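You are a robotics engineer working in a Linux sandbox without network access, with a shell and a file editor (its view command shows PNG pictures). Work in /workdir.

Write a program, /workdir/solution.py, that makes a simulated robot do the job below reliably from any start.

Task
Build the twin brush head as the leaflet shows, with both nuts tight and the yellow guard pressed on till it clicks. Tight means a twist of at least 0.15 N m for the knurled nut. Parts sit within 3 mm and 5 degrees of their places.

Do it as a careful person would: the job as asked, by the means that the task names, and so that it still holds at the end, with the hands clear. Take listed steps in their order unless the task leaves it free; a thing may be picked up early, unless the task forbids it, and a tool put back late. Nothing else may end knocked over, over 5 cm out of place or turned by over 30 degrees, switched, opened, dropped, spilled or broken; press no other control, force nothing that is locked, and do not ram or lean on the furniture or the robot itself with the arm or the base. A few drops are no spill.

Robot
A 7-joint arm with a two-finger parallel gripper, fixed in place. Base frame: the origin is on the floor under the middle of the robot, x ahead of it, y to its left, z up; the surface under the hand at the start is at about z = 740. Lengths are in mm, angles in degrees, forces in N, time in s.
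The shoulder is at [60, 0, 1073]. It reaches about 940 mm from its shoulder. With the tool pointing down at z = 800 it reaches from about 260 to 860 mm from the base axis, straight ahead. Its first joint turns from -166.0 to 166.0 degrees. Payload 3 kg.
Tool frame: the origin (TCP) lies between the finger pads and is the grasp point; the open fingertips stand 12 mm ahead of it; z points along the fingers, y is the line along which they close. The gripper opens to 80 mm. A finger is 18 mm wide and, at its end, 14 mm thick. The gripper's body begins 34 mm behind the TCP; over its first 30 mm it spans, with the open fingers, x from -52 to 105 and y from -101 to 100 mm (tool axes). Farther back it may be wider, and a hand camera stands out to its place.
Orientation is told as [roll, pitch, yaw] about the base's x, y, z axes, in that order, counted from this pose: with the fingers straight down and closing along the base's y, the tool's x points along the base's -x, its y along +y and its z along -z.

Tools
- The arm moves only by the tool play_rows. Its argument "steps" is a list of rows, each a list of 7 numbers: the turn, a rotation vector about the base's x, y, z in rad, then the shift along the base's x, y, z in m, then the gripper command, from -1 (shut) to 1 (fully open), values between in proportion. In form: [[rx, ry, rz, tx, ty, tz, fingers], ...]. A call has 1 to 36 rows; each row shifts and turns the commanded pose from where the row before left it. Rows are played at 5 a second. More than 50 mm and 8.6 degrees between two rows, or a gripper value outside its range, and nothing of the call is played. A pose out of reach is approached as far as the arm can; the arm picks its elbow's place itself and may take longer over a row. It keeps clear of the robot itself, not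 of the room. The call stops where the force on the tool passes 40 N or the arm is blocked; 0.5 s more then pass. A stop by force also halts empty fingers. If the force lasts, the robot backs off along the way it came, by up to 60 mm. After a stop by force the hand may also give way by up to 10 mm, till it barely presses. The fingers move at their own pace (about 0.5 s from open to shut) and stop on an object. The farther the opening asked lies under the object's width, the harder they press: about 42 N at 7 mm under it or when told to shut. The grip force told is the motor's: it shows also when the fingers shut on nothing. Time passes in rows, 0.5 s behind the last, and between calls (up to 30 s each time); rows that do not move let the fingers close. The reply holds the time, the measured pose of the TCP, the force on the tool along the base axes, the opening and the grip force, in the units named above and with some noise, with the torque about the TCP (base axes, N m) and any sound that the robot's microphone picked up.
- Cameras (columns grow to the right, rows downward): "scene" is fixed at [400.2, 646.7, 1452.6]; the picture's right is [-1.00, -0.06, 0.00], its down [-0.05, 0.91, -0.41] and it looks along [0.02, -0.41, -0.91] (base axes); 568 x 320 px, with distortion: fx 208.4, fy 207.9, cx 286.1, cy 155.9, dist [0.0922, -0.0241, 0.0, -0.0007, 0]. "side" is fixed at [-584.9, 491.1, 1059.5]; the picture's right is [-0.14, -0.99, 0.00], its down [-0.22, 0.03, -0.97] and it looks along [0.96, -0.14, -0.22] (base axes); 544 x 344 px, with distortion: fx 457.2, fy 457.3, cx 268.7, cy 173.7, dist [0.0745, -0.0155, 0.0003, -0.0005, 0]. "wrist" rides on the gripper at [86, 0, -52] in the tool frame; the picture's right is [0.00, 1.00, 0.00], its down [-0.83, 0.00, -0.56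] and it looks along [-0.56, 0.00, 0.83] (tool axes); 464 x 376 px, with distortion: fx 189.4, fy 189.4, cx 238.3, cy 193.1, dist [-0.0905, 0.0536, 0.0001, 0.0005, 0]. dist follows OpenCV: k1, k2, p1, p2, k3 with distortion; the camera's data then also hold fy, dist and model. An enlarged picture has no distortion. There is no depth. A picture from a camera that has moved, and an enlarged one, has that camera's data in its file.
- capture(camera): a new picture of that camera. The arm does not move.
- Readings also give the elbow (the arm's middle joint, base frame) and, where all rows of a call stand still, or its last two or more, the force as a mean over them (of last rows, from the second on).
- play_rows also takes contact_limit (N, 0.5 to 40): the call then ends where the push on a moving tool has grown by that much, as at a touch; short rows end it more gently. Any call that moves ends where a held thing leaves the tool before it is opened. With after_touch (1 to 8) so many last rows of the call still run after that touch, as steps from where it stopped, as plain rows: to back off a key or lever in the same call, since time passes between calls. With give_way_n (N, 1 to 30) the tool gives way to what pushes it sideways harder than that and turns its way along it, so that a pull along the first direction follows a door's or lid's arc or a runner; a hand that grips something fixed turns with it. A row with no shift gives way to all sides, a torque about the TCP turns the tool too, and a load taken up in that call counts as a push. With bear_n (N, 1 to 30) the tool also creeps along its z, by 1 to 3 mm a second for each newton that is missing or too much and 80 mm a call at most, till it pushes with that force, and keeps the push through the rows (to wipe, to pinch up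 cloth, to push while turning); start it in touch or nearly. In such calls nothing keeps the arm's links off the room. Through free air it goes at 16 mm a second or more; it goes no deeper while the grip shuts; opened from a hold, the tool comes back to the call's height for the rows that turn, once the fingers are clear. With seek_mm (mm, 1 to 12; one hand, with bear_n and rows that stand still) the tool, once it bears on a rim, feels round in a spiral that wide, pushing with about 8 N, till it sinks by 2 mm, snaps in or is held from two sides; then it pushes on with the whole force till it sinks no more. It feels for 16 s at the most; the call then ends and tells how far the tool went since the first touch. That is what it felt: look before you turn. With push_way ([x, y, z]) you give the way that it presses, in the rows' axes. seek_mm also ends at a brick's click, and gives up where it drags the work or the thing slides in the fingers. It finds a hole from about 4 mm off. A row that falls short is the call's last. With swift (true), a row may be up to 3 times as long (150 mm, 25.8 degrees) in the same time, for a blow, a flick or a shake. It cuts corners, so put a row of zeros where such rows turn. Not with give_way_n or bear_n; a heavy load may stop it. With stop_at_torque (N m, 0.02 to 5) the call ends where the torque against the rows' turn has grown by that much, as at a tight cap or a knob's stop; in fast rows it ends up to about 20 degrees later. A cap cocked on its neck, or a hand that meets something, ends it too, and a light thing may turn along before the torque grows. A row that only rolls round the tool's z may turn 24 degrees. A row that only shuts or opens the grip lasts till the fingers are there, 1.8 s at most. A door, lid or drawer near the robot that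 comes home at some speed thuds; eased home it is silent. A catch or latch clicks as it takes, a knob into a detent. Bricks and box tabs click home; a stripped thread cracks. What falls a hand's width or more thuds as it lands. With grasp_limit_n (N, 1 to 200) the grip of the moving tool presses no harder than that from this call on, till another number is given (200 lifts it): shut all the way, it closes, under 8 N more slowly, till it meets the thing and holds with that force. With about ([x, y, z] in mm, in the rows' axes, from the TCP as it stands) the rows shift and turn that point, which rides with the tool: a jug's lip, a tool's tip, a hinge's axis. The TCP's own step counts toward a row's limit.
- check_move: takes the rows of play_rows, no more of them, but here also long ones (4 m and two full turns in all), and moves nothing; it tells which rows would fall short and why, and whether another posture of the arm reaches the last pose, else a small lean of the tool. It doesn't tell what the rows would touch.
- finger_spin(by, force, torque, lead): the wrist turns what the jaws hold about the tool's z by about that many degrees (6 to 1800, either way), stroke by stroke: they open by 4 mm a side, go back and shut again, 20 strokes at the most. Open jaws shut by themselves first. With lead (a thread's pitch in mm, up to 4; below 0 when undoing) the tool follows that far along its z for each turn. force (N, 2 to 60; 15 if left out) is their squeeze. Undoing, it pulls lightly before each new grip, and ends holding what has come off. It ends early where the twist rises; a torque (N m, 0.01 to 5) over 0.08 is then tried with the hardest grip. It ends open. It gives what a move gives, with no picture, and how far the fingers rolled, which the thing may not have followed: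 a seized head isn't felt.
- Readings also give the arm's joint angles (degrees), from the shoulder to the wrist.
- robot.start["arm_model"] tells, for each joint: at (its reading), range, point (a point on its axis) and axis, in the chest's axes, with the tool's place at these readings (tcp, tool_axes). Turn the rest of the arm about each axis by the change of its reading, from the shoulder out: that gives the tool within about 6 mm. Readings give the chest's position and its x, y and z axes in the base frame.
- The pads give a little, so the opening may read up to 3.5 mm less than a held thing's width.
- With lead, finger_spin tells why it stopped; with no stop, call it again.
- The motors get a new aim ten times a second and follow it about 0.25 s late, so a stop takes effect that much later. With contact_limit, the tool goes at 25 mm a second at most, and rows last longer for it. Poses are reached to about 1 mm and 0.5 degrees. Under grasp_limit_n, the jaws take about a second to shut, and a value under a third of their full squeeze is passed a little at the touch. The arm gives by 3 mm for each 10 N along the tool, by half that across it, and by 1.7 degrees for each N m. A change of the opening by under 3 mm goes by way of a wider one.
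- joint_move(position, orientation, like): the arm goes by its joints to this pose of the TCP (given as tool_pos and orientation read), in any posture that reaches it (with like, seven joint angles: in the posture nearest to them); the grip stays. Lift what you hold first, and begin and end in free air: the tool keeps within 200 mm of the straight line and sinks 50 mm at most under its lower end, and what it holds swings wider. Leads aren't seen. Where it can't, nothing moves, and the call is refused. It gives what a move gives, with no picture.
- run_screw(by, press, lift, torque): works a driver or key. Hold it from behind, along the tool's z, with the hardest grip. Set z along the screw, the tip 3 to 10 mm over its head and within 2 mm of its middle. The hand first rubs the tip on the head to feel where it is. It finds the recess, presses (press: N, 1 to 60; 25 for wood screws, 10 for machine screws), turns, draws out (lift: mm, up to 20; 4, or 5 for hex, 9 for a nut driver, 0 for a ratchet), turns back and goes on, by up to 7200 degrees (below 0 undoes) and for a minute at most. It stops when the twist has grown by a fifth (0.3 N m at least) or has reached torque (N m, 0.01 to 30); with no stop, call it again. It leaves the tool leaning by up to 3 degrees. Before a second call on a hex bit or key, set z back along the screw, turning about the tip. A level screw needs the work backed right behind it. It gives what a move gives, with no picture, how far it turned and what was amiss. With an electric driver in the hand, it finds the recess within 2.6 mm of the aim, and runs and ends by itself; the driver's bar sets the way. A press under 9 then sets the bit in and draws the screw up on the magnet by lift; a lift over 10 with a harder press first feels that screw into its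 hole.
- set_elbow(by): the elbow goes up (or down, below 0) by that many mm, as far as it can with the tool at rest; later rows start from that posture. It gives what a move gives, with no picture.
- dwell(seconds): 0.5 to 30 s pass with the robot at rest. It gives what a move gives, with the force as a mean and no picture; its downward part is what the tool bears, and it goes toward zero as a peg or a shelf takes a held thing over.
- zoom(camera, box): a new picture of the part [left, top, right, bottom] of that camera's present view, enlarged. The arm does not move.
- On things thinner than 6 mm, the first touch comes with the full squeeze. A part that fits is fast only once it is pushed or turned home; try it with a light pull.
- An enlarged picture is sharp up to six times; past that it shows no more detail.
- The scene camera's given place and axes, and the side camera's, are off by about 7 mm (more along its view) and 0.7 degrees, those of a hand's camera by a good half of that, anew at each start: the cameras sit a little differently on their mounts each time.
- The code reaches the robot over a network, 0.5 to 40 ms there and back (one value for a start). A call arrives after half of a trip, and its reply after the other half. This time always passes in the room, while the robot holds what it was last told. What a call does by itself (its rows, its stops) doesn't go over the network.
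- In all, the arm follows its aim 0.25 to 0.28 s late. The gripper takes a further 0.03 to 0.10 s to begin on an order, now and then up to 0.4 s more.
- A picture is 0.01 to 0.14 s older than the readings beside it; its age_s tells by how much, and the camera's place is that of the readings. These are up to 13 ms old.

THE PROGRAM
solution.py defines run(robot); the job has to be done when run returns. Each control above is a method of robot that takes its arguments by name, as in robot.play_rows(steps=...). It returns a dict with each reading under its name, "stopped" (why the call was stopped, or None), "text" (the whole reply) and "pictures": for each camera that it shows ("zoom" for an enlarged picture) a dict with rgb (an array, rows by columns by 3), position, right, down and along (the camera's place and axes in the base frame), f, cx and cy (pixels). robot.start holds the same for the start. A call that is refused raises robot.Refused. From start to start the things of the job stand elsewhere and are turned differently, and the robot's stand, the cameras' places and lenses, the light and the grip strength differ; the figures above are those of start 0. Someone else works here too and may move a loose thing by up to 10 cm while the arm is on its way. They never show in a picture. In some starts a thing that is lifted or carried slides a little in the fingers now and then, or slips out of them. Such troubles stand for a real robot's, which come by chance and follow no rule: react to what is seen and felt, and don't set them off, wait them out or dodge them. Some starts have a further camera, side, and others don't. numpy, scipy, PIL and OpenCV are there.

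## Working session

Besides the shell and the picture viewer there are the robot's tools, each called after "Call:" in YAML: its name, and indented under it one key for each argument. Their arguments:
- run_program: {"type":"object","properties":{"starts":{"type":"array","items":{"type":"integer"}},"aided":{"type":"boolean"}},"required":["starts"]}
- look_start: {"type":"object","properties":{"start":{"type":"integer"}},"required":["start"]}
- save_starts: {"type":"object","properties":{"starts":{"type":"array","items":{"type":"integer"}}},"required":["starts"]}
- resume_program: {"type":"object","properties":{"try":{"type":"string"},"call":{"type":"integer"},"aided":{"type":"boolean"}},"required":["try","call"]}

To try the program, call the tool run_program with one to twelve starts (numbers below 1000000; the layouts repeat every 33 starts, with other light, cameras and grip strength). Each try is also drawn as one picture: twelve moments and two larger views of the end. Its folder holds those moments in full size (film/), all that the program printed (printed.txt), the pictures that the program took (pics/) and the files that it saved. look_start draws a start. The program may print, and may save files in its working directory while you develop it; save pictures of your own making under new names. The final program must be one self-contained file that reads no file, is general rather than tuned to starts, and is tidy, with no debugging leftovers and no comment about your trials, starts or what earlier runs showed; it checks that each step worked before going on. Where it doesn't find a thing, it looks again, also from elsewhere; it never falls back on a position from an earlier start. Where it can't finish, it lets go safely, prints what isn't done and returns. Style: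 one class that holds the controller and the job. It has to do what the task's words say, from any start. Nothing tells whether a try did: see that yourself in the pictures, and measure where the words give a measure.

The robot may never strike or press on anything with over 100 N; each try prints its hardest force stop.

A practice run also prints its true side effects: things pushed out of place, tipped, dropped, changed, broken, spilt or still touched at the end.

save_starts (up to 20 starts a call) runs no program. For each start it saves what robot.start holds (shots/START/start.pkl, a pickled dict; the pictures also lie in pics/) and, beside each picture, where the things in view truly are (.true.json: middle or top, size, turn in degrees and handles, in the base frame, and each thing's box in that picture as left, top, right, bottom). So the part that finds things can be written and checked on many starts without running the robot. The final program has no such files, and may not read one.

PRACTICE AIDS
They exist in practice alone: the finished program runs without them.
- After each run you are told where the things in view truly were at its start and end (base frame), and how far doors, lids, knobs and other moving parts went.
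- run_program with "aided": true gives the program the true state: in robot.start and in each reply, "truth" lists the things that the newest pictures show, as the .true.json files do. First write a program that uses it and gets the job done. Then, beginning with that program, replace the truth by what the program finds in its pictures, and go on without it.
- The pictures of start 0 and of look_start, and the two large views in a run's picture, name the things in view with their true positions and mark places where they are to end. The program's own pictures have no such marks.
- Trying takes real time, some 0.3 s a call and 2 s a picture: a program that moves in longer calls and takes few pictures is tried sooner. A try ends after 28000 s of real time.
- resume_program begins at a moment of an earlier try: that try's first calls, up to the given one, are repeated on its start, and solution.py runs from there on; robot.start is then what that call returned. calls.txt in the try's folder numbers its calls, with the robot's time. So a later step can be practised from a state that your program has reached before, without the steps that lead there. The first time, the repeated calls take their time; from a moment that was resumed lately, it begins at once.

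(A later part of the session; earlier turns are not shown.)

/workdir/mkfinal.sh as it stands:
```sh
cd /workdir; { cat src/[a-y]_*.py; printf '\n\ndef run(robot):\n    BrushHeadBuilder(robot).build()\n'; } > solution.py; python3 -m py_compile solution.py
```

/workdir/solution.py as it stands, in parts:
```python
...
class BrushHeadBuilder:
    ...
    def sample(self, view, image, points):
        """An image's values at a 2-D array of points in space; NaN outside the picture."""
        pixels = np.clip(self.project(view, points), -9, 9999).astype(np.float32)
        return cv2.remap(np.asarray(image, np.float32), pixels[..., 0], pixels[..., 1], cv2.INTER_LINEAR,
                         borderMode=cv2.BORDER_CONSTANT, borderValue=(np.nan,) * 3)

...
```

```bash
cd /workdir && sed -n 36,50p runs/045_start2/dev.txt | cut -c1-220; echo ----; sed -n 1,14p runs/045_start5/dev.txt | cut -c1-220; echo ----; cat runs/045_start7/dev.txt | cut -c1-200 | head -90
```

```text
examine#48 [334.1, -182.5] r 419 ['nut0.95'] cpu 4.2 -> ('nut', '[332.7, -182.5, 10.3]', 'up', [0.03, -0.0, 1.0])
## ex:nut
## missing=[]]
## rescue:ste
  lifted t 372.2 kit [-296.1, -185.5, 184.1] o [-0.3, 30.0, 133.3] F [0.2, -1.0, -1.7] gap 57.0 36.6 
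  release t 388.7 kit [-378.7, 119.8, 16.3] o [0.1, 30.0, -96.6] F [0.4, 0.6, 0.4] gap 56.7 36.8 
   foot -0.20 elbow J3 7.7
   stop t 402.2 kit [-348.2, 82.6, 14.8] o [-0.2, 39.9, -97.3] F [-0.1, 0.7, 1.6] gap 12.0 0.1 STOP r 3: F passed its limit at 40 N (the readi
## STOP: the force on the tool passed 
## [ste lying=False
  squared -48.2 -2.0
## survey
survey#52 gu0.93 st1.00 re0.89 co0.99 co0.94 co0.98 co1.00 co0.98 co0.96 ro0.91 br0.89 re0.73 br0.70 nu0.99 ro0.97 nu0.90 missing ['steel wheel'] spots ['[-378.6, 120.2]', '[0.0, 0.0]'] 2
examine#67 [-378.6, 120.2] r 868 ['ste1.02'] cpu 0.9 -> ('steel wheel', '[-379.7, 121.5, 7.4]', 'up', [-0.05, 0.03, 1.0])
## ex:ste
----
cal [604.9, 115.3, 270.0] 740.53 [3.4, -2.6, 1.2, -0.6, 0.1, 0.2] 0.77
survey#8 gu1.00 co0.98 st0.99 nu0.98 re0.94 co0.98 nu0.99 st1.00 co0.99 ro0.98 co0.99 co0.98 ro0.94 br0.96 co0.97 br0.78 re0.97 missing [] spots ['[0.0, 0.0]'] 1
## rescue:bra
  lifted t 102.1 kit [-381.3, -208.3, 186.6] o [0.0, 30.1, 136.5] F [0.1, 0.1, -0.6] gap 56.7 28.2 
  release t 117.3 kit [-389.4, 151.0, 18.2] o [0.6, 30.5, -143.8] F [-0.3, 0.2, -0.5] gap 56.7 28.5 
   foot 1.61 elbow J3 24.3
   stop t 131.3 kit [-361.6, 113.7, 14.6] o [0.2, 40.0, -144.2] F [0.3, -0.4, 0.6] gap 11.8 0.2 STOP r 4: F passed its limit at 40 N (the readi
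## STOP: the force on the tool passed 
## [bra lying=False
## survey
survey#23 gu1.00 co0.99 st1.00 nu0.97 co0.99 nu0.99 st1.00 re0.92 ro1.00 co0.99 co0.99 ro0.96 co0.96 co0.96 br0.76 re0.94 missing ['brass wheel'] spots ['[-393.6, 154.8]', '[0.0, 0.0]'] 2
examine#38 [-393.6, 154.8] r 865 ['bra1.05'] cpu 1.0 -> ('brass wheel', '[-390.7, 152.1, 7.4]', 'up', [-0.05, 0.03, 1.0])
## ex:bra
  plan_rake brass wheel r 861.4 ([], 'grip r', 753, 'turn', 289, 'hook r', 802, 'turn', 183, 'pitch', 9) cpu 0.5
----
cal [508.7, -346.5, 225.1] 740.01 [-1.3, 1.8, 3.8, 0.4, -0.1, 0.2] 0.76
survey#8 gu1.00 nu1.00 nu1.00 ro0.97 st0.99 co0.99 co1.00 br0.94 st1.00 ro0.94 re0.94 co0.92 co0.94 co0.99 re0.86 co0.93 br0.62 missing [] spots ['[0.0, 0.0]'] 1
## rescue:rol
  lifted t 97.9 kit [155.9, -108.8, 184.1] o [0.2, -23.9, 71.8] F [-0.8, 0.3, 0.1] gap 21.2 42.3 
  release t 112.2 kit [-311.5, 197.2, 38.8] o [0.2, 46.0, 129.6] F [0.3, -0.1, 0.1] gap 21.2 42.4 
   foot 0.45 elbow J3 -6.3
## [rol lying=True
## survey
survey#23 gu1.00 nu1.00 nu1.00 ro0.98 st1.00 co1.00 co1.00 st1.00 br0.94 re0.93 co0.95 co0.92 co0.99 co0.92 re0.87 br0.61 missing ['roller'] spots ['[-321.5, 208.2]', '[0.0, 0.0]'] 2
examine#38 [-321.5, 208.2] r 865 ['rol1.20'] cpu 1.1 -> ('roller', '[-315.9, 208.0, 11.5]', 'up', [0.11, 0.99, 0.02])
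## ex:rol
  plan_rake roller r 862.4 (['brass wheel'], 'grip r', 751, 'turn', 471, 'hook r', 812, 'turn', 152, 'pitch', 9) cpu 0.7
## rake:rol862B
  plan_rescue brass wheel ('[-314.7, 113.5, 14.0]', 'dir', [0.0, 0.0, -1.0], 'line', [-0.71, -0.71, 0.0], 57.0)
## rescue:bra
  RESCUE FAILED t 199.5 kit [-313.4, 112.5, 184.5] o [-0.2, 0.3, 0.2] F [0.4, 0.1, -0.5] gap 67.3 0.0 
## survey
survey#41 gu1.00 nu1.00 nu1.00 ro0.98 st1.00 co1.00 co1.00 br0.93 st1.00 co0.96 re0.94 co0.92 co0.99 co0.93 re0.87 missing ['brass wheel', 'roller'] spots ['[-321.9, 41.4]', '[-321.5, 208.2]', '[-317.
examine#56 [-321.9, 41.4] r 721 ['bra1.04', 'rol0.52'] cpu 2.2 -> ('brass wheel', '[-322.9, 40.6, 7.4]', 'up', [0.0, 0.03, 1.0])
## ex:bra
examine#60 [-321.5, 208.2] r 865 ['rol1.20'] cpu 1.1 -> ('roller', '[-316.2, 207.5, 11.2]', 'up', [-0.1, -0.99, 0.01])
## ex:rol
  plan_rake roller r 862.1 ([], 'grip r', 751, 'turn', 471, 'hook r', 811, 'turn', 152, 'pitch', 9) cpu 0.5
## rake:rol862
## rescue:gua
  lifted t 297.5 kit [308.4, 143.9, 185.2] o [-0.1, 9.1, 46.0] F [-0.1, 0.2, -2.9] gap 2.9 42.5 
  put_back t 316.1 kit [-321.0, 107.0, 89.6] o [0.4, 9.0, 136.7] F [0.2, 0.4, -1.5] gap 2.9 41.7 
## setdown:gua
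  plan_set_down ('[294.8, 94.4]', 'r', 694, 'z', '87.54', 'turn', 60, 'pitch', 9) gap 2.9
  release t 333.0 kit [269.5, 124.1, 87.9] o [0.1, 8.9, -3.4] F [0.3, -0.7, -0.3] gap 2.9 41.6 
   foot 0.40 elbow J3 -11.7
examine#63 [294.8, 94.4] r 694 ['gua0.94', 'rol0.00'] cpu 9.9 -> ('guard', '[294.6, 95.9, 48.0]', 'up', [-0.0, 0.01, 1.0])
## ex:gua
examine#67 [-300.6, 175.7] r 827 ['rol1.20'] cpu 1.1 -> ('roller', '[-305.9, 177.7, 11.4]', 'up', [-0.02, 1.0, 0.02])
## ex:rol
  plan_rescue roller ('[-305.7, 160.3, 17.9]', 'dir', [0.0, 0.21, -0.98], 'line', [-1.0, -0.02, -0.01], 22.0)
## rescue:rol
  lifted t 396.3 kit [-305.2, 123.6, 184.5] o [-0.4, -11.7, -44.2] F [0.1, -0.8, -1.0] gap 20.7 42.2 
## setdown:rol
  plan_set_down ('[384.9, -177.2]', 'r', 496, 'z', '40.19', 'turn', -30, 'pitch', 65) gap 20.7
  squared -45.2 -6.7
   stop t 418.5 kit [387.7, -176.3, 40.5] o [-0.4, 64.8, -114.3] F [0.7, 0.6, -0.5] gap 20.7 42.0 STOP r 7: F changed by as much as was asked; th
  release t 418.5 kit [387.7, -176.3, 40.5] o [-0.4, 64.8, -114.3] F [0.7, 0.6, -0.5] gap 20.7 42.0 STOP r 7: F changed by as much as was asked; th
   foot -37.09 elbow J3 -2.2
examine#70 [384.9, -177.2] r 496 ['rol1.18'] cpu 1.3 -> ('roller', '[392.1, -175.1, 20.5]', 'up', [0.01, 0.01, 1.0])
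## ex:rol
## missing=[]]
## rescue:ste
  lifted t 460.2 kit [-264.0, -24.9, 185.2] o [-0.4, 30.2, -13.5] F [0.1, 0.6, -0.8] gap 57.2 42.2 
  release t 476.9 kit [-378.0, 180.0, 16.9] o [0.0, 30.0, 166.5] F [-0.5, 0.2, 1.9] gap 57.2 42.1 
   foot 0.40 elbow J3 16.0
## [ste lying=False
  squared -42.1 -4.8
## survey
survey#74 gu1.00 nu1.00 nu1.00 ro0.97 co1.00 co1.00 st1.00 ro0.99 br0.94 co0.92 co0.95 re0.94 co0.99 br0.79 co0.94 re0.90 missing ['steel wheel'] spots ['[-405.1, 223.9]', '[0.0, 0.0]'] 2
examine#89 [-405.1, 223.9] r 920 ['ste0.96'] cpu 1.2 -> ('steel wheel', '[-406.4, 225.6, 7.3]', 'up', [-0.01, 0.05, 1.0])
## ex:ste
  plan_rake steel wheel r 921.6 ([], 'grip r', 677, 'turn', 243, 'hook r', 862, 'turn', 183, 'pitch', 27) cpu 0.6
## rake:ste922
## rescue:gua
  lifted t 589.0 kit [353.1, 30.2, 184.5] o [0.1, 27.0, 177.4] F [0.6, 0.2, -2.3] gap 2.9 42.3 
  squared 42.3 7.2
  put_back t 621.6 kit [-291.6, 113.6, 89.8] o [-0.1, 27.2, 166.3] F [-1.3, -0.3, -1.5] gap 2.9 42.2 
## setdown:gua
  plan_set_down ('[317.4, 117.0]', 'r', 722, 'z', '86.99', 'turn', -90, 'pitch', 27) gap 2.9
  squared -49.1 -5.7
  release t 648.0 kit [353.5, 104.3, 87.4] o [-0.4, 27.3, -155.1] F [0.6, -0.4, 0.2] gap 2.9 42.1 
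   foot 0.47 elbow J3 3.9
examine#92 [317.4, 117.0] r 722 ['gua0.97', 'ste0.00'] cpu 6.7 -> ('guard', '[318.7, 116.5, 48.4]', 'up', [0.0, 0.01, 1.0])
## ex:gua
examine#96 [-355.2, 145.8] r 827 ['ste0.59'] cpu 1.1 -> None
## ex:-
## survey
survey#99 gu1.00 nu1.00 ro0.98 nu1.00 co1.00 co1.00 st0.99 ro0.99 br0.95 co0.92 re0.94 co0.94 co0.99 br0.80 co0.92 re0.88 missing ['steel wheel'] spots ['[-406.6, 199.9]', '[0.0, 0.0]'] 2
examine#114 [-406.6, 199.9] r 900 ['ste0.96'] cpu 0.8 -> ('steel wheel', '[-408.4, 200.7, 7.4]', 'up', [0.0, -0.03, 1.0])
## ex:ste
  plan_rake steel wheel r 901.6 ([], 'grip r', 723, 'turn', 447, 'hook r', 864, 'turn', 151, 'pitch', 27) cpu 0.4
## rake:ste902
## rescue:gua
  lifted t 763.2 kit [236.0, 145.5, 185.4] o [0.2, 27.1, 24.9] F [0.0, -0.5, -1.6] gap 2.9 42.2 
  put_back t 785.2 kit [-397.5, 75.3, 89.6] o [0.1, 27.1, 142.2] F [-0.1, 0.2, -1.8] gap 2.9 42.7 
## setdown:gua
  plan_set_down ('[-203.3, -86.0]', 'r', 550, 'z', '87.72', 'turn', 60, 'pitch', 27) gap 2.9
   stop t 801.7 kit [-241.5, -85.5, 88.4] o [0.2, 26.8, 45.1] F [-0.3, 0.3, -0.5] gap 2.9 42.0 STOP r 7: F changed by as much as was asked; th
  release t 801.7 kit [-241.5, -85.5, 88.4] o [0.2, 26.8, 45.1] F [-0.3, 0.3, -0.5] gap 2.9 42.0 STOP r 7: F changed by as much as was asked; th
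   foot 0.59 elbow J3 23.1
examine#117 [-203.3, -86.0] r 550 ['gua0.94', 'ste0.00'] cpu 7.8 -> ('guard', '[-203.1, -86.2, 48.4]', 'up', [0.01, 0.02, 1.0])
## ex:gua
examine#121 [-367.9, 140.1] r 829 ['ste0.94'] cpu 1.0 -> ('steel wheel', '[-372.5, 140.6, 7.3]', 'up', [-0.03, -0.0, 1.0])
## ex:ste
```

```bash
cd /workdir && bash mkfinal.sh && python3 tmp/chk.py; awk 'length>126' solution.py; wc -l solution.py; python3 -m pyflakes solution.py 2>&1 | head; ls runs | sed 's/.*_start//' | sort -un | tr '\n' ' '; sed -n 1,430p solution.py
```

```text
undefined set()
unused {'build', '__init__'}
undef names set()
unused globals set()
1713 solution.py
python3.13: No module named pyflakes
0 1 2 3 4 5 6 7 8 9 10 11 12 13 14 15 16 17 18 19 20 21 22 23 24 25 26 27 28 29 30 31 32 33 34 35 36 37 38 39 40 41 42 43 44 45 46 47 48 49 50 51 52 53 54 55 56 57 58 66 67 70 73 74 77 78 101 213 347 488 619 10230 20461 30693 40924 51155 61386 71617 81848 92079 102310 112541 122772 132046 165113 198247 231051 264316 297053 330252 363121 396254 429057 462326 495460 524564 527177 531099 536975 552281 599041 610335 618249 656368 669043 687484 736137 744886 749239 750531 784019 791054 839034 843224 863152 874975 971919 """Builds the twin brush head: wheels and collars on two hex spindles, two nuts, two rollers, the guard.

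Lengths are in mm and angles in degrees. The 'kit frame' lies on the bench between the two spindles,
with x to the right and y to the rear as the leaflet shows the housing.
"""
from contextlib import suppress
from itertools import product
from types import SimpleNamespace

import cv2
import numpy as np
from scipy.ndimage import gaussian_filter, gaussian_filter1d
from scipy.optimize import least_squares
from scipy.spatial import cKDTree
from scipy.spatial.distance import cdist
from scipy.spatial.transform import Rotation

# The robot.
SHOULDER = np.array([60.0, 0.0, 1073.0])
FINGERS_DOWN = np.diag([-1.0, 1.0, -1.0])
UPPER_ARM, FOREARM, FOREARM_KINK = 326.6, 392.8, 12.1
WRIST_BACK, WRIST_ASIDE = 207.0, 88.0      # the wrist's centre, from the TCP
WRIST_NEAR, WRIST_FAR = 235.0, 708.0       # its easy distances from the shoulder
SWING_LIMIT = 40.0                         # of the third joint
YAW_RANGE = (-100.0, 195.0)                # the tool's yaw, from the bearing of the TCP
# The hand as boxes that reach back along the tool's z: from x, to x, from |y|, to |y|, front face.
FINGER = np.array([[-9, 9, 0, 14, 12], [-10.5, 10.5, 0, 25, -10]], float)
HAND = np.array([[-25, 25, 0, 104, -31], [-34, 34, 0, 104, -52], [-55, 0, 0, 22, -45], [0, 108, 0, 43, -39],
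                 [-60, 60, 0, 60, -100]], float)
ARM = np.array([[0, 0, 62], [0, 85, 50], [90, 0, 58], [90, 75, 42], [200, 0, 62]], float)   # balls: back, left, radius
OPEN_FIELD = (0.18, 0.0, 0.84, 0.66)       # what the hand's camera sees past the fingers, in shares of its picture
BENCH_Z = 740.0
CARRY_Z = 160.0                            # the lowest point of hand or load, over the bench, on the way
RAKE_TO = 820.0                            # a part out of reach is drawn to this distance from the robot's axis
CELL = 2.0                                 # of the maps in which parts are sought
SURE = 0.45                                # the score from which a part counts as found

# The housing, in the kit frame.
BLOCKS = (((-67, -65, 0), (67, 57, 39.6)), ((-80, -67, 0), (80, 59, 6)))
DECK_Z, WASHER_Z, HEX_Z, STUD_Z = 39.6, 42.7, 125.0, 139.3
WASHER_RADIUS, STUD_TOP_RADIUS, PIN_TOP_RADIUS = 10.85, 3.05, 2.75
SPINDLES = np.array([[-24.5, 0.0], [24.5, 0.0]])
ROLLER_PINS, ROLLER_PIN_Z = np.array([[-17.0, -52.0], [17.0, -52.0]]), 76.0
GUARD_PINS, GUARD_PIN_Z = np.array([[-40.0, 47.5], [40.0, 47.5]]), 56.0
PIN_TOPS = np.r_[np.c_[ROLLER_PINS, [ROLLER_PIN_Z - 1] * 2], np.c_[GUARD_PINS, [GUARD_PIN_Z - 1] * 2]]

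# The guard, from the bench between its two holes, with y toward its flange.
FLANGE_Z, FLANGE_HALF = 8.0, (52.0, 9.0)
PLATE_Y, PLATE_HALF, PLATE_Z, WING_Y = -10.5, 60.3, 95.4, -36.0
GUARD_GRIP_X = -8.0                        # here a finger has room beside the top wheel
RAKE_GRIP_X = 38.0                         # as near to a wing as a finger can go

# The loose parts: the height and radius of the face that is measured, the bore (of a hex bore: half the width across
# flats), the width between the jaws, the TCP's height over the part's foot when held, the profile (radius, height).
WHEEL = SimpleNamespace(height=14.0, face=11.23, bore=6.44, hexagon=True, width=57.0, hold=15.5,
                        profile=((6.9, 0), (11.2, 0), (28, 2), (28, 12), (11.2, 14), (6.9, 14)))
PARTS = {
    "guard": SimpleNamespace(height=8.0, face=54.0, bore=4.4, hexagon=False, width=3.0, hold=95.0),
    "steel wheel": WHEEL, "brass wheel": WHEEL, "red wheel": WHEEL,
    "roller": SimpleNamespace(height=40.0, face=11.0, bore=4.4, hexagon=False, width=22.0, hold=39.0,
                              chamfers=(0.5, 0.5), profile=((4.7, 0), (11, 0), (11, 40), (4.7, 40))),
    "nut": SimpleNamespace(height=21.0, face=12.0, bore=4.27, hexagon=False, width=24.0, hold=20.0, chamfers=(0.5, 0.27),
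                           profile=((4.5, 0), (10.5, 0), (10.5, 6.2), (12, 6.2), (12, 21), (4.5, 21))),
    "collar": SimpleNamespace(height=14.0, face=11.94, bore=6.44, hexagon=True, width=24.0, hold=15.5,
                              profile=((6.9, 0), (12, 0), (12, 14), (6.9, 14))),
}

# The leaflet leans back behind the housing. It gives the layers on the (left, right) spindle, from the bottom up.
LEAFLET_LEDGE, LEAFLET_SLOPE, LEAFLET_TOP = 18.0, 1.6, 230.0
LAYERS = [("steel wheel", "collar"), ("collar", "steel wheel"), ("brass wheel", "collar"),
          ("collar", "brass wheel"), ("red wheel", "collar"), ("collar", "red wheel")]
STACK_Z = WASHER_Z + WHEEL.height * len(LAYERS)
HEX_PLAY = 10.0                            # the most that a hex bore can turn on its spindle, either way
THREAD_PITCH, NUT_TORQUE, TIGHT, NUT_OPENING = 1.25, 0.3, 0.17, 36.0


class BrushHeadBuilder:
    def __init__(self, robot):
        self.robot = robot
        self.reading = robot.start
        self.grip = 1.0
        self.sounds = ""
        self.chance = np.random.default_rng(0)
        self.lens = robot.start["pictures"]["wrist"]
        self.mount = (self.axes.T @ (self.lens["position"] - self.pos), self.axes.T @ self.camera_axes(self.lens))
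        self.mount_error = np.zeros(6)
        self.cast = None                    # the colour cast of the hand's camera
        self.bench_z = BENCH_Z
        self.kit = None                     # the kit frame's x, y and yaw
        self.stock = []                     # the parts that stand ready on the bench
        self.held = None                    # the part in the hand, in the tool frame
        self.fitted = []                    # the places that are filled
        self.clutter = None                 # a map of what is on the bench and is no part of the job
        self.map_centre = None
        self.leaflet = np.zeros((0, 3))     # points on the leaflet
        self.litter = np.zeros((0, 3))      # points on whatever else is in the way
        self.room = np.zeros((0, 3))        # free spots: x, y and clear radius
        self.awkward = []                   # spots at which the upright hand could not take a part
        self.tried = []                     # grips already used on parts that lay anyhow
        self.misses = 0                     # searches in a row that left a part missing
        self.upset = False                  # whether a part has gone astray since the last survey

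    # ------------------------------------------------------------------ geometry

    @staticmethod
    def turn(axis, degrees):
        return Rotation.from_euler(axis, degrees, degrees=True).as_matrix()

    @staticmethod
    def heading(degrees):
        a = np.radians(degrees)
        return np.stack([np.cos(a), np.sin(a), np.zeros_like(a)], -1)

    @staticmethod
    def unit(vectors):
        return vectors / np.maximum(np.linalg.norm(vectors, axis=-1, keepdims=True), 1e-9)

    @staticmethod
    def bearing(point):
        return float(np.degrees(np.arctan2(point[1] - SHOULDER[1], point[0] - SHOULDER[0])))

    @staticmethod
    def radius(point):
        return float(np.hypot(point[0] - SHOULDER[0], point[1] - SHOULDER[1]))

    @staticmethod
    def yaw_of(axes):
        return float(np.degrees(np.arctan2(axes[1, 0], axes[0, 0])))

    @staticmethod
    def nearest_yaw(yaw, wanted, period=360.0):
        return float(wanted + (yaw - wanted + period / 2) % period - period / 2)

    def ring(self, radius, z=0.0, centre=(0.0, 0.0), count=24):
        return np.array([*centre, z]) + radius * self.heading(np.arange(count) * 360.0 / count)

    def placed(self, pose, points):
        """Points of a thing that stands on the bench at pose (x, y, yaw), in the base frame."""
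        return np.asarray(points, float) @ self.turn("z", pose[2]).T + [pose[0], pose[1], self.bench_z]

    def in_kit(self, points):
        return (np.asarray(points, float) - self.placed(self.kit, [0, 0, 0])) @ self.turn("z", self.kit[2])

    # ------------------------------------------------------------------ motion

    @property
    def pos(self):
        return np.array(self.reading["tool_pos"], float)

    @property
    def axes(self):
        return self.turn("xyz", self.reading["orientation"]) @ FINGERS_DOWN

    @property
    def yaw(self):
        """The tool's yaw, counted on past half a turn as the wrist is wound."""
        joints = self.reading["joint angles"]
        return self.nearest_yaw(self.reading["orientation"][2], joints[0] + joints[2] - joints[6])

    def attitude(self, yaw, pitch=0.0):
        """The tool's axes; a pitch above 0 lifts the side of the camera."""
        return self.turn("z", yaw) @ self.turn("y", pitch) @ FINGERS_DOWN

    def lean_needed(self, point):
        """The least outward lean of the fingers (inward below 0) with which the arm reaches a point."""
        leans = np.array(sorted(range(-40, 41), key=abs), float)
        s, c = np.sin(np.radians(leans)), np.cos(np.radians(leans))
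        span = np.hypot(self.radius(point) - WRIST_BACK * s - WRIST_ASIDE * c,
                        point[2] + WRIST_BACK * c - WRIST_ASIDE * s - SHOULDER[2])
        return leans[np.argmin(np.maximum(0, np.maximum(WRIST_NEAR - span, span - WRIST_FAR)))]

    def leaning(self, point, yaw):
        """The tool's axes at a yaw, leaning no more than the reach to the point demands."""
        sideways = self.heading(self.bearing(point) - 90)
        return Rotation.from_rotvec(np.radians(self.lean_needed(point)) * sideways).as_matrix() @ self.attitude(yaw)

    def play(self, rows, **options):
        for first in range(0, len(rows), 36):
            steps = [[float(v) for v in row] for row in rows[first:first + 36]]
            self.reading = self.robot.play_rows(steps=steps, **options)
            self.sounds += str(self.reading.get("heard", ""))
            if self.reading["stopped"]:
                break
        return not self.reading["stopped"]

    def follow(self, poses, step=45.0, rest=0, **options):
        """Moves the tool through (point, axes) pairs; False if it was stopped or fell short."""
        rows, here, axes = [], self.pos, self.axes
        for point, goal in poses:
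            shift = np.asarray(point, float) - here
            twist = Rotation.from_matrix(goal @ axes.T).as_rotvec()
            count = int(max(np.linalg.norm(shift) / step, np.degrees(np.linalg.norm(twist)) / 8.4)) + 1
            rows += [[*(twist / count), *(shift / count / 1000), self.grip]] * count
            here, axes = np.asarray(point, float), goal
        return self.play(rows + [[0, 0, 0, 0, 0, 0, self.grip]] * rest, **options) and np.linalg.norm(self.pos - here) < 8

    def shift(self, by, **options):
        return self.follow([(self.pos + by, self.axes)], **options)

    def safe_height(self):
        """The height of the TCP at which hand and load pass over the housing."""
        return self.bench_z + CARRY_Z + (self.held.depth if self.held else 15)

    def rise(self, extra=0.0, rest=0):
        for step in (45, 20, 10, 5):
            height = self.safe_height() + extra - self.pos[2]
            if height < 6 or self.shift([0, 0, height], step=step, rest=rest) or not self.reading["stopped"]:
                return
        raise RuntimeError(f"the hand could not be lifted: {self.reading['stopped']}")

    def travel(self, point, yaw, pitch=None, rest=0):
        """Goes to a point in free air, round the robot's own axis and above the housing."""
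        self.rise()
        first = np.array([self.radius(self.pos), self.bearing(self.pos), self.pos[2], self.yaw])
        last = np.array([self.radius(point), self.bearing(point), point[2], yaw])
        way = np.abs(last - first)
        length = np.linalg.norm([way[0], np.radians(way[1]) * max(first[0], last[0]), way[2]])
        count = int(max(length / 44, way[3] / 8)) + 1
        poses = []
        for share in np.linspace(0, 1, count + 1)[1:-1]:
            r, bearing, z, turned = first + share * (last - first)
            via = np.array([*(SHOULDER + r * self.heading(bearing))[:2], z])
            poses.append((via, self.leaning(via, turned)))
        poses.append((point, self.leaning(point, yaw) if pitch is None else self.attitude(yaw, pitch)))
        self.follow(poses, rest=rest)
        if self.held and not self.gripping():
            return
        if "left the tool" in (self.reading["stopped"] or ""):      # the loss of a part may be told a move late
            self.travel(point, yaw, pitch, rest)
        elif self.reading["stopped"]:
            raise RuntimeError(f"the arm was stopped on its way: {self.reading['stopped']}")
        elif abs(self.reading["joint angles"][2]) > SWING_LIMIT:
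            self.square_up(rest)

    def square_up(self, rest):
        """Brings the elbow back into the plane through the tool; the tool dips as it does, so it goes up first."""
        point, axes = self.pos, self.axes
        self.rise(50)
        _, lift, swing, elbow, _, bend, roll = self.reading["joint angles"]
        like = [self.bearing(point), float(lift * np.cos(np.radians(swing))), 0, elbow, 0, bend, roll]
        with suppress(self.robot.Refused):
            self.reading = self.robot.joint_move(position=self.pos.tolist(), orientation=list(self.reading["orientation"]),
                                                 like=like)
        self.follow([(point, axes)], step=25, rest=rest)

    # ------------------------------------------------------------------ cameras

    @staticmethod
    def camera_axes(picture):
        u, _, vt = np.linalg.svd(np.array([picture["right"], picture["down"], picture["along"]], float).T)
        return u @ vt

    def view_of(self, picture, on_hand=True):
        """A picture with its camera, and its colours as logarithms: a = red / green, b = green / blue."""
        rgb = np.asarray(picture["rgb"], np.float32)
        logs = np.log(cv2.GaussianBlur(rgb, (0, 0), 0.7) + 5)
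        a, b, light = logs[..., 0] - logs[..., 1], logs[..., 1] - logs[..., 2], logs.mean(2)
        wood = (a > 0.1) & (a < 0.4) & (b > 0.2) & (b < 0.55) & (light > 3.9)
        cast = self.cast if on_hand else None
        if cast is None:
            cast = (np.median(a[wood]) - 0.19, np.median(b[wood]) - 0.27) if wood.mean() > 0.02 else (0.03, 0.06)
        view = SimpleNamespace(
            rgb=rgb, a=a - cast[0], b=b - cast[1], cast=cast,
            light=light - np.median(light[wood] if wood.mean() > 0.02 else light),
            focal=np.array([picture["f"], picture.get("fy", picture["f"])]),
            middle=np.array([picture["cx"], picture["cy"]]), dist=picture.get("dist"),
            told=(np.array(picture["position"], float), self.camera_axes(picture)))
        self.correct(view, self.mount_error if on_hand else np.zeros(6))
        return view

    @staticmethod
    def correct(view, error):
        """Sets a view's camera to its told place plus an error of the mount (shift and turn, camera axes)."""
        place, axes = view.told
        view.place = place + axes @ error[:3]
        view.axes = axes @ Rotation.from_rotvec(np.radians(error[3:])).as_matrix()

    @staticmethod
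    def project(view, points):
        local = (np.asarray(points, float) - view.place) @ view.axes
        flat = local[..., :2] / np.maximum(local[..., 2:], 1e-3)
        if view.dist is not None:
            k1, k2, p1, p2, k3 = view.dist
            x, y = flat[..., 0], flat[..., 1]
            r = x * x + y * y
            gain = np.where(r < 3, 1 + r * (k1 + r * (k2 + r * k3)), 10)
            flat = np.stack([x * gain + 2 * p1 * x * y + p2 * (r + 2 * x * x),
                             y * gain + 2 * p2 * x * y + p1 * (r + 2 * y * y)], -1)
        return view.middle + view.focal * flat

    def sample(self, view, image, points):
        """An image's values at a 2-D array of points in space; NaN outside the picture."""
        pixels = np.clip(self.project(view, points), -9, 9999).astype(np.float32)
        return cv2.remap(np.asarray(image, np.float32), pixels[..., 0], pixels[..., 1], cv2.INTER_LINEAR,
                         borderMode=cv2.BORDER_CONSTANT, borderValue=(np.nan,) * 3)

    def grid(self, centre, half, cell, height):
        """Points of a level square over the bench; rows run along y and columns along x."""
        steps = np.arange(-round(half / cell), round(half / cell) + 1) * cell
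        x, y = np.meshgrid(centre[0] + steps, centre[1] + steps)
        return np.stack([x, y, np.full_like(x, self.bench_z + height, dtype=float)], -1)

    def enlarged(self, box=OPEN_FIELD):
        """A picture from the hand's camera of a box given as shares of its width and height."""
        box = np.tile(self.lens["rgb"].shape[1::-1], 2) * np.asarray(box, float)
        return self.view_of(self.robot.zoom(camera="wrist", box=box.tolist())["pictures"]["zoom"])

    def look(self, points):
        """A picture from the hand's camera, enlarged on the given points."""
        lens = self.view_of(self.lens)
        lens.told = (self.pos + self.axes @ self.mount[0], self.axes @ self.mount[1])
        self.correct(lens, self.mount_error)
        shares = np.clip(self.project(lens, points) / lens.rgb.shape[1::-1], 0, 1)
        half = np.maximum(np.ptp(shares, axis=0) / 2, 1 / 12)
        middle = np.clip((shares.min(0) + shares.max(0)) / 2, half, 1 - half)
        return self.enlarged([*(middle - half), *(middle + half)])

    def look_round(self, spot, span, height):
        """Pictures of a spot on the bench from up to four sides, taken with the hand empty."""
        views, self.grip = [], 1.0
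        for turn in (-80, 10, 100, 190):
            yaw = self.bearing(spot) + turn
            point = spot - 40 * self.heading(yaw)
            point = SHOULDER + np.clip(self.radius(point), 330, 770) * self.heading(self.bearing(point))
            if (spot - point) @ self.heading(yaw) > -25:
                self.travel([*point[:2], self.bench_z + 215], yaw, rest=3)
                views.append(self.look(np.vstack([self.ring(span, self.bench_z + 15, spot[:2]),
                                                  self.ring(span / 2, self.bench_z + height, spot[:2])])))
        return views

    @staticmethod
    def ramp(values, low, high):
        return np.clip((values - low) / (high - low), 0, 1)

    def green(self, view):
        return self.ramp(view.a, -0.05, -0.14) * self.ramp(view.b, -0.02, 0.06)

    def grey(self, view):
        return self.ramp(np.hypot(view.a + 0.02, view.b + 0.04), 0.24, 0.14)

    def red(self, view):
        return self.ramp(view.a, 0.4, 0.55) * self.ramp(view.b, 0.4, 0.25)

    def yellow(self, view):
        return self.ramp(view.b, 0.38, 0.52) * self.ramp(view.a, 0.55, 0.42)

    def deep_yellow(self, view):
        return self.yellow(view) * self.ramp(view.b, 0.9, 1.15)

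    def bare(self, view):
        """Where a picture shows the wooden bench or the blue table beside it."""
        wood = self.ramp(np.hypot(view.a - 0.19, (view.b - 0.27) / 1.5), 0.11, 0.06)
        blue = self.ramp(np.hypot(view.a + 0.2, view.b + 0.18), 0.11, 0.06)
        return np.maximum(wood, blue) * self.ramp(view.light, -0.9, -0.65)

    def seen(self, views, colour, points):
        """What each view shows of a colour at a 2-D array of points, masked where they are out of sight."""
        return np.ma.masked_invalid([self.sample(view, colour(view), points) for view in views])

    def match(self, views, probes, centre, reach, cell, yaws):
        """The pose (x, y, yaw) at which probes (colour, points, weight) score best, and that score."""
        span = max(np.linalg.norm(points[:, :2], axis=1).max() for _, points, _ in probes)
        inner, margin = round(reach / cell), int(span / cell) + 2
        size, layers = 2 * inner + 1, []
        for colour, points, weight in probes:
            for z in np.unique(points[:, 2]):
                layer = self.seen(views, colour, self.grid(centre, (inner + margin) * cell, cell, z)).mean(0).filled(0)
                layers.append((layer * weight / len(points), points[points[:, 2] == z]))
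        best = (None, -np.inf)
        for yaw in yaws:
            score, turn = np.zeros((size, size), np.float32), self.turn("z", yaw)
            for layer, points in layers:
                for column, row, _ in np.rint(points @ turn.T / cell).astype(int) + margin:
                    score += layer[row:row + size, column:column + size]
            row, column = np.unravel_index(score.argmax(), score.shape)
            if score.max() > best[1]:
                best = (np.array([centre[0] + (column - inner) * cell, centre[1] + (row - inner) * cell, yaw]),
                        float(score.max()))
        return best

    # ------------------------------------------------------------------ the housing

    def green_patches(self, view):
        """Middles of green patches within reach that are about as large as the housing, likeliest first."""
        points = self.grid((400, 0), 850, 5, 35)
        mask = (self.sample(view, self.green(view), points) > 0.5).astype(np.uint8)
        _, labels, stats, _ = cv2.connectedComponentsWithStats(cv2.morphologyEx(mask, cv2.MORPH_CLOSE, np.ones((5, 5))))
        patches = [(abs(np.log(area * 25 / 18000)), points[labels == label].mean(0))
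                   for label, area in enumerate(stats[:, 4]) if label and 4000 < area * 25 < 45000]
        return [middle for _, middle in sorted(patches, key=lambda patch: patch[0])
                if 300 < self.radius(middle) < 820 and abs(self.bearing(middle)) < 110]

    def housing_pose(self, views, near, reach, yaws):
        deck = np.array([[x, y, DECK_Z] for x in range(-62, 63, 31) for y in (-60, -30, 25, 53)], float)
        around = np.array([[x, y, 10] for x in range(-60, 61, 30) for y in (-80, 74)]
                          + [[x, y, 10] for x in (-88, 88) for y in range(-50, 51, 25)], float)
        washers = np.vstack([self.ring(9, WASHER_Z, xy, 12) for xy in SPINDLES])
        tips = np.r_[PIN_TOPS, np.c_[SPINDLES, [STUD_Z] * 2]]
        probes = [(self.green, deck, 1.0), (self.green, around, -0.7), (self.grey, tips, 0.7),
                  (self.grey, washers, 0.0 if self.fitted else 1.0)]
        pose, _ = self.match(views, probes, near, reach, 2, yaws)
        return self.match(views, probes, pose, 4, 0.5, pose[2] + np.arange(-4, 4.1, 0.5))

    def find_housing(self):
        def views():
            for name, picture in self.robot.start["pictures"].items():
                yield self.view_of(picture, name == "wrist")
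            for bearing in (0, 50, -50):
                self.travel([*(SHOULDER + 450 * self.heading(bearing))[:2], self.bench_z + 320], bearing)
                yield self.enlarged((0, 0, 1, 1))

        for view in views():
            for near in self.green_patches(view):
                bearing = self.bearing(near)
                self.travel([*(near - 10 * self.heading(bearing))[:2], self.bench_z + 260], bearing, rest=1)
                close = self.look(self.ring(150, near[2], near[:2]))
                pose, score = self.housing_pose([close], near, 70, np.arange(0, 360, 3))
                if score > 1.5:
                    self.kit, self.cast = pose, close.cast
                    return
        raise RuntimeError("the green housing was not found")

    def edges(self, view, image, points, normals, tangents, reach, falling=True):
        """Finds the edge in an image near each point of an outline, within reach to either side of it.

        Gives a function of the points' assumed places that tells their distances from those edges, in mm,
        and the edges' strengths. With 'falling', only a drop along the normal counts as an edge.
        """
        pixels = self.project(view, points)
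        across = (self.project(view, points + 0.1 * tangents) - pixels) @ [[0, 1], [-1, 0]]
```

```bash
cd /workdir && cp solution.py tmp/final_046.py && python3 - <<'E'
import random,os
used={int(d.split('start')[1]) for d in os.listdir('runs') if 'start' in d}
r=random.Random(4612)
L=list(range(33)); r.shuffle(L); L+=r.sample(range(33),3)
out=[]
for l in L:
    while True:
        n=r.randrange(1000,30000)*33+l
        if n not in used and n<1000000: break
    used.add(n); out.append(n)
for i in range(3): print(out[12*i:12*i+12],[n%33 for n in out[12*i:12*i+12]])
E
```

```text
[179144, 176534, 278341, 297276, 838754, 308005, 118697, 371496, 550319, 121240, 434716, 41076] [20, 17, 19, 12, 26, 16, 29, 15, 11, 31, 7, 24]
[818139, 808688, 629023, 738773, 983508, 413553, 520204, 339385, 934013, 90817, 929907, 988146] [3, 23, 10, 2, 9, 30, 25, 13, 14, 1, 0, 27]
[122933, 576580, 164896, 882273, 72797, 527692, 952583, 892128, 781989, 759990, 595317, 369912] [8, 4, 28, 18, 32, 22, 5, 6, 21, 0, 30, 15]
```

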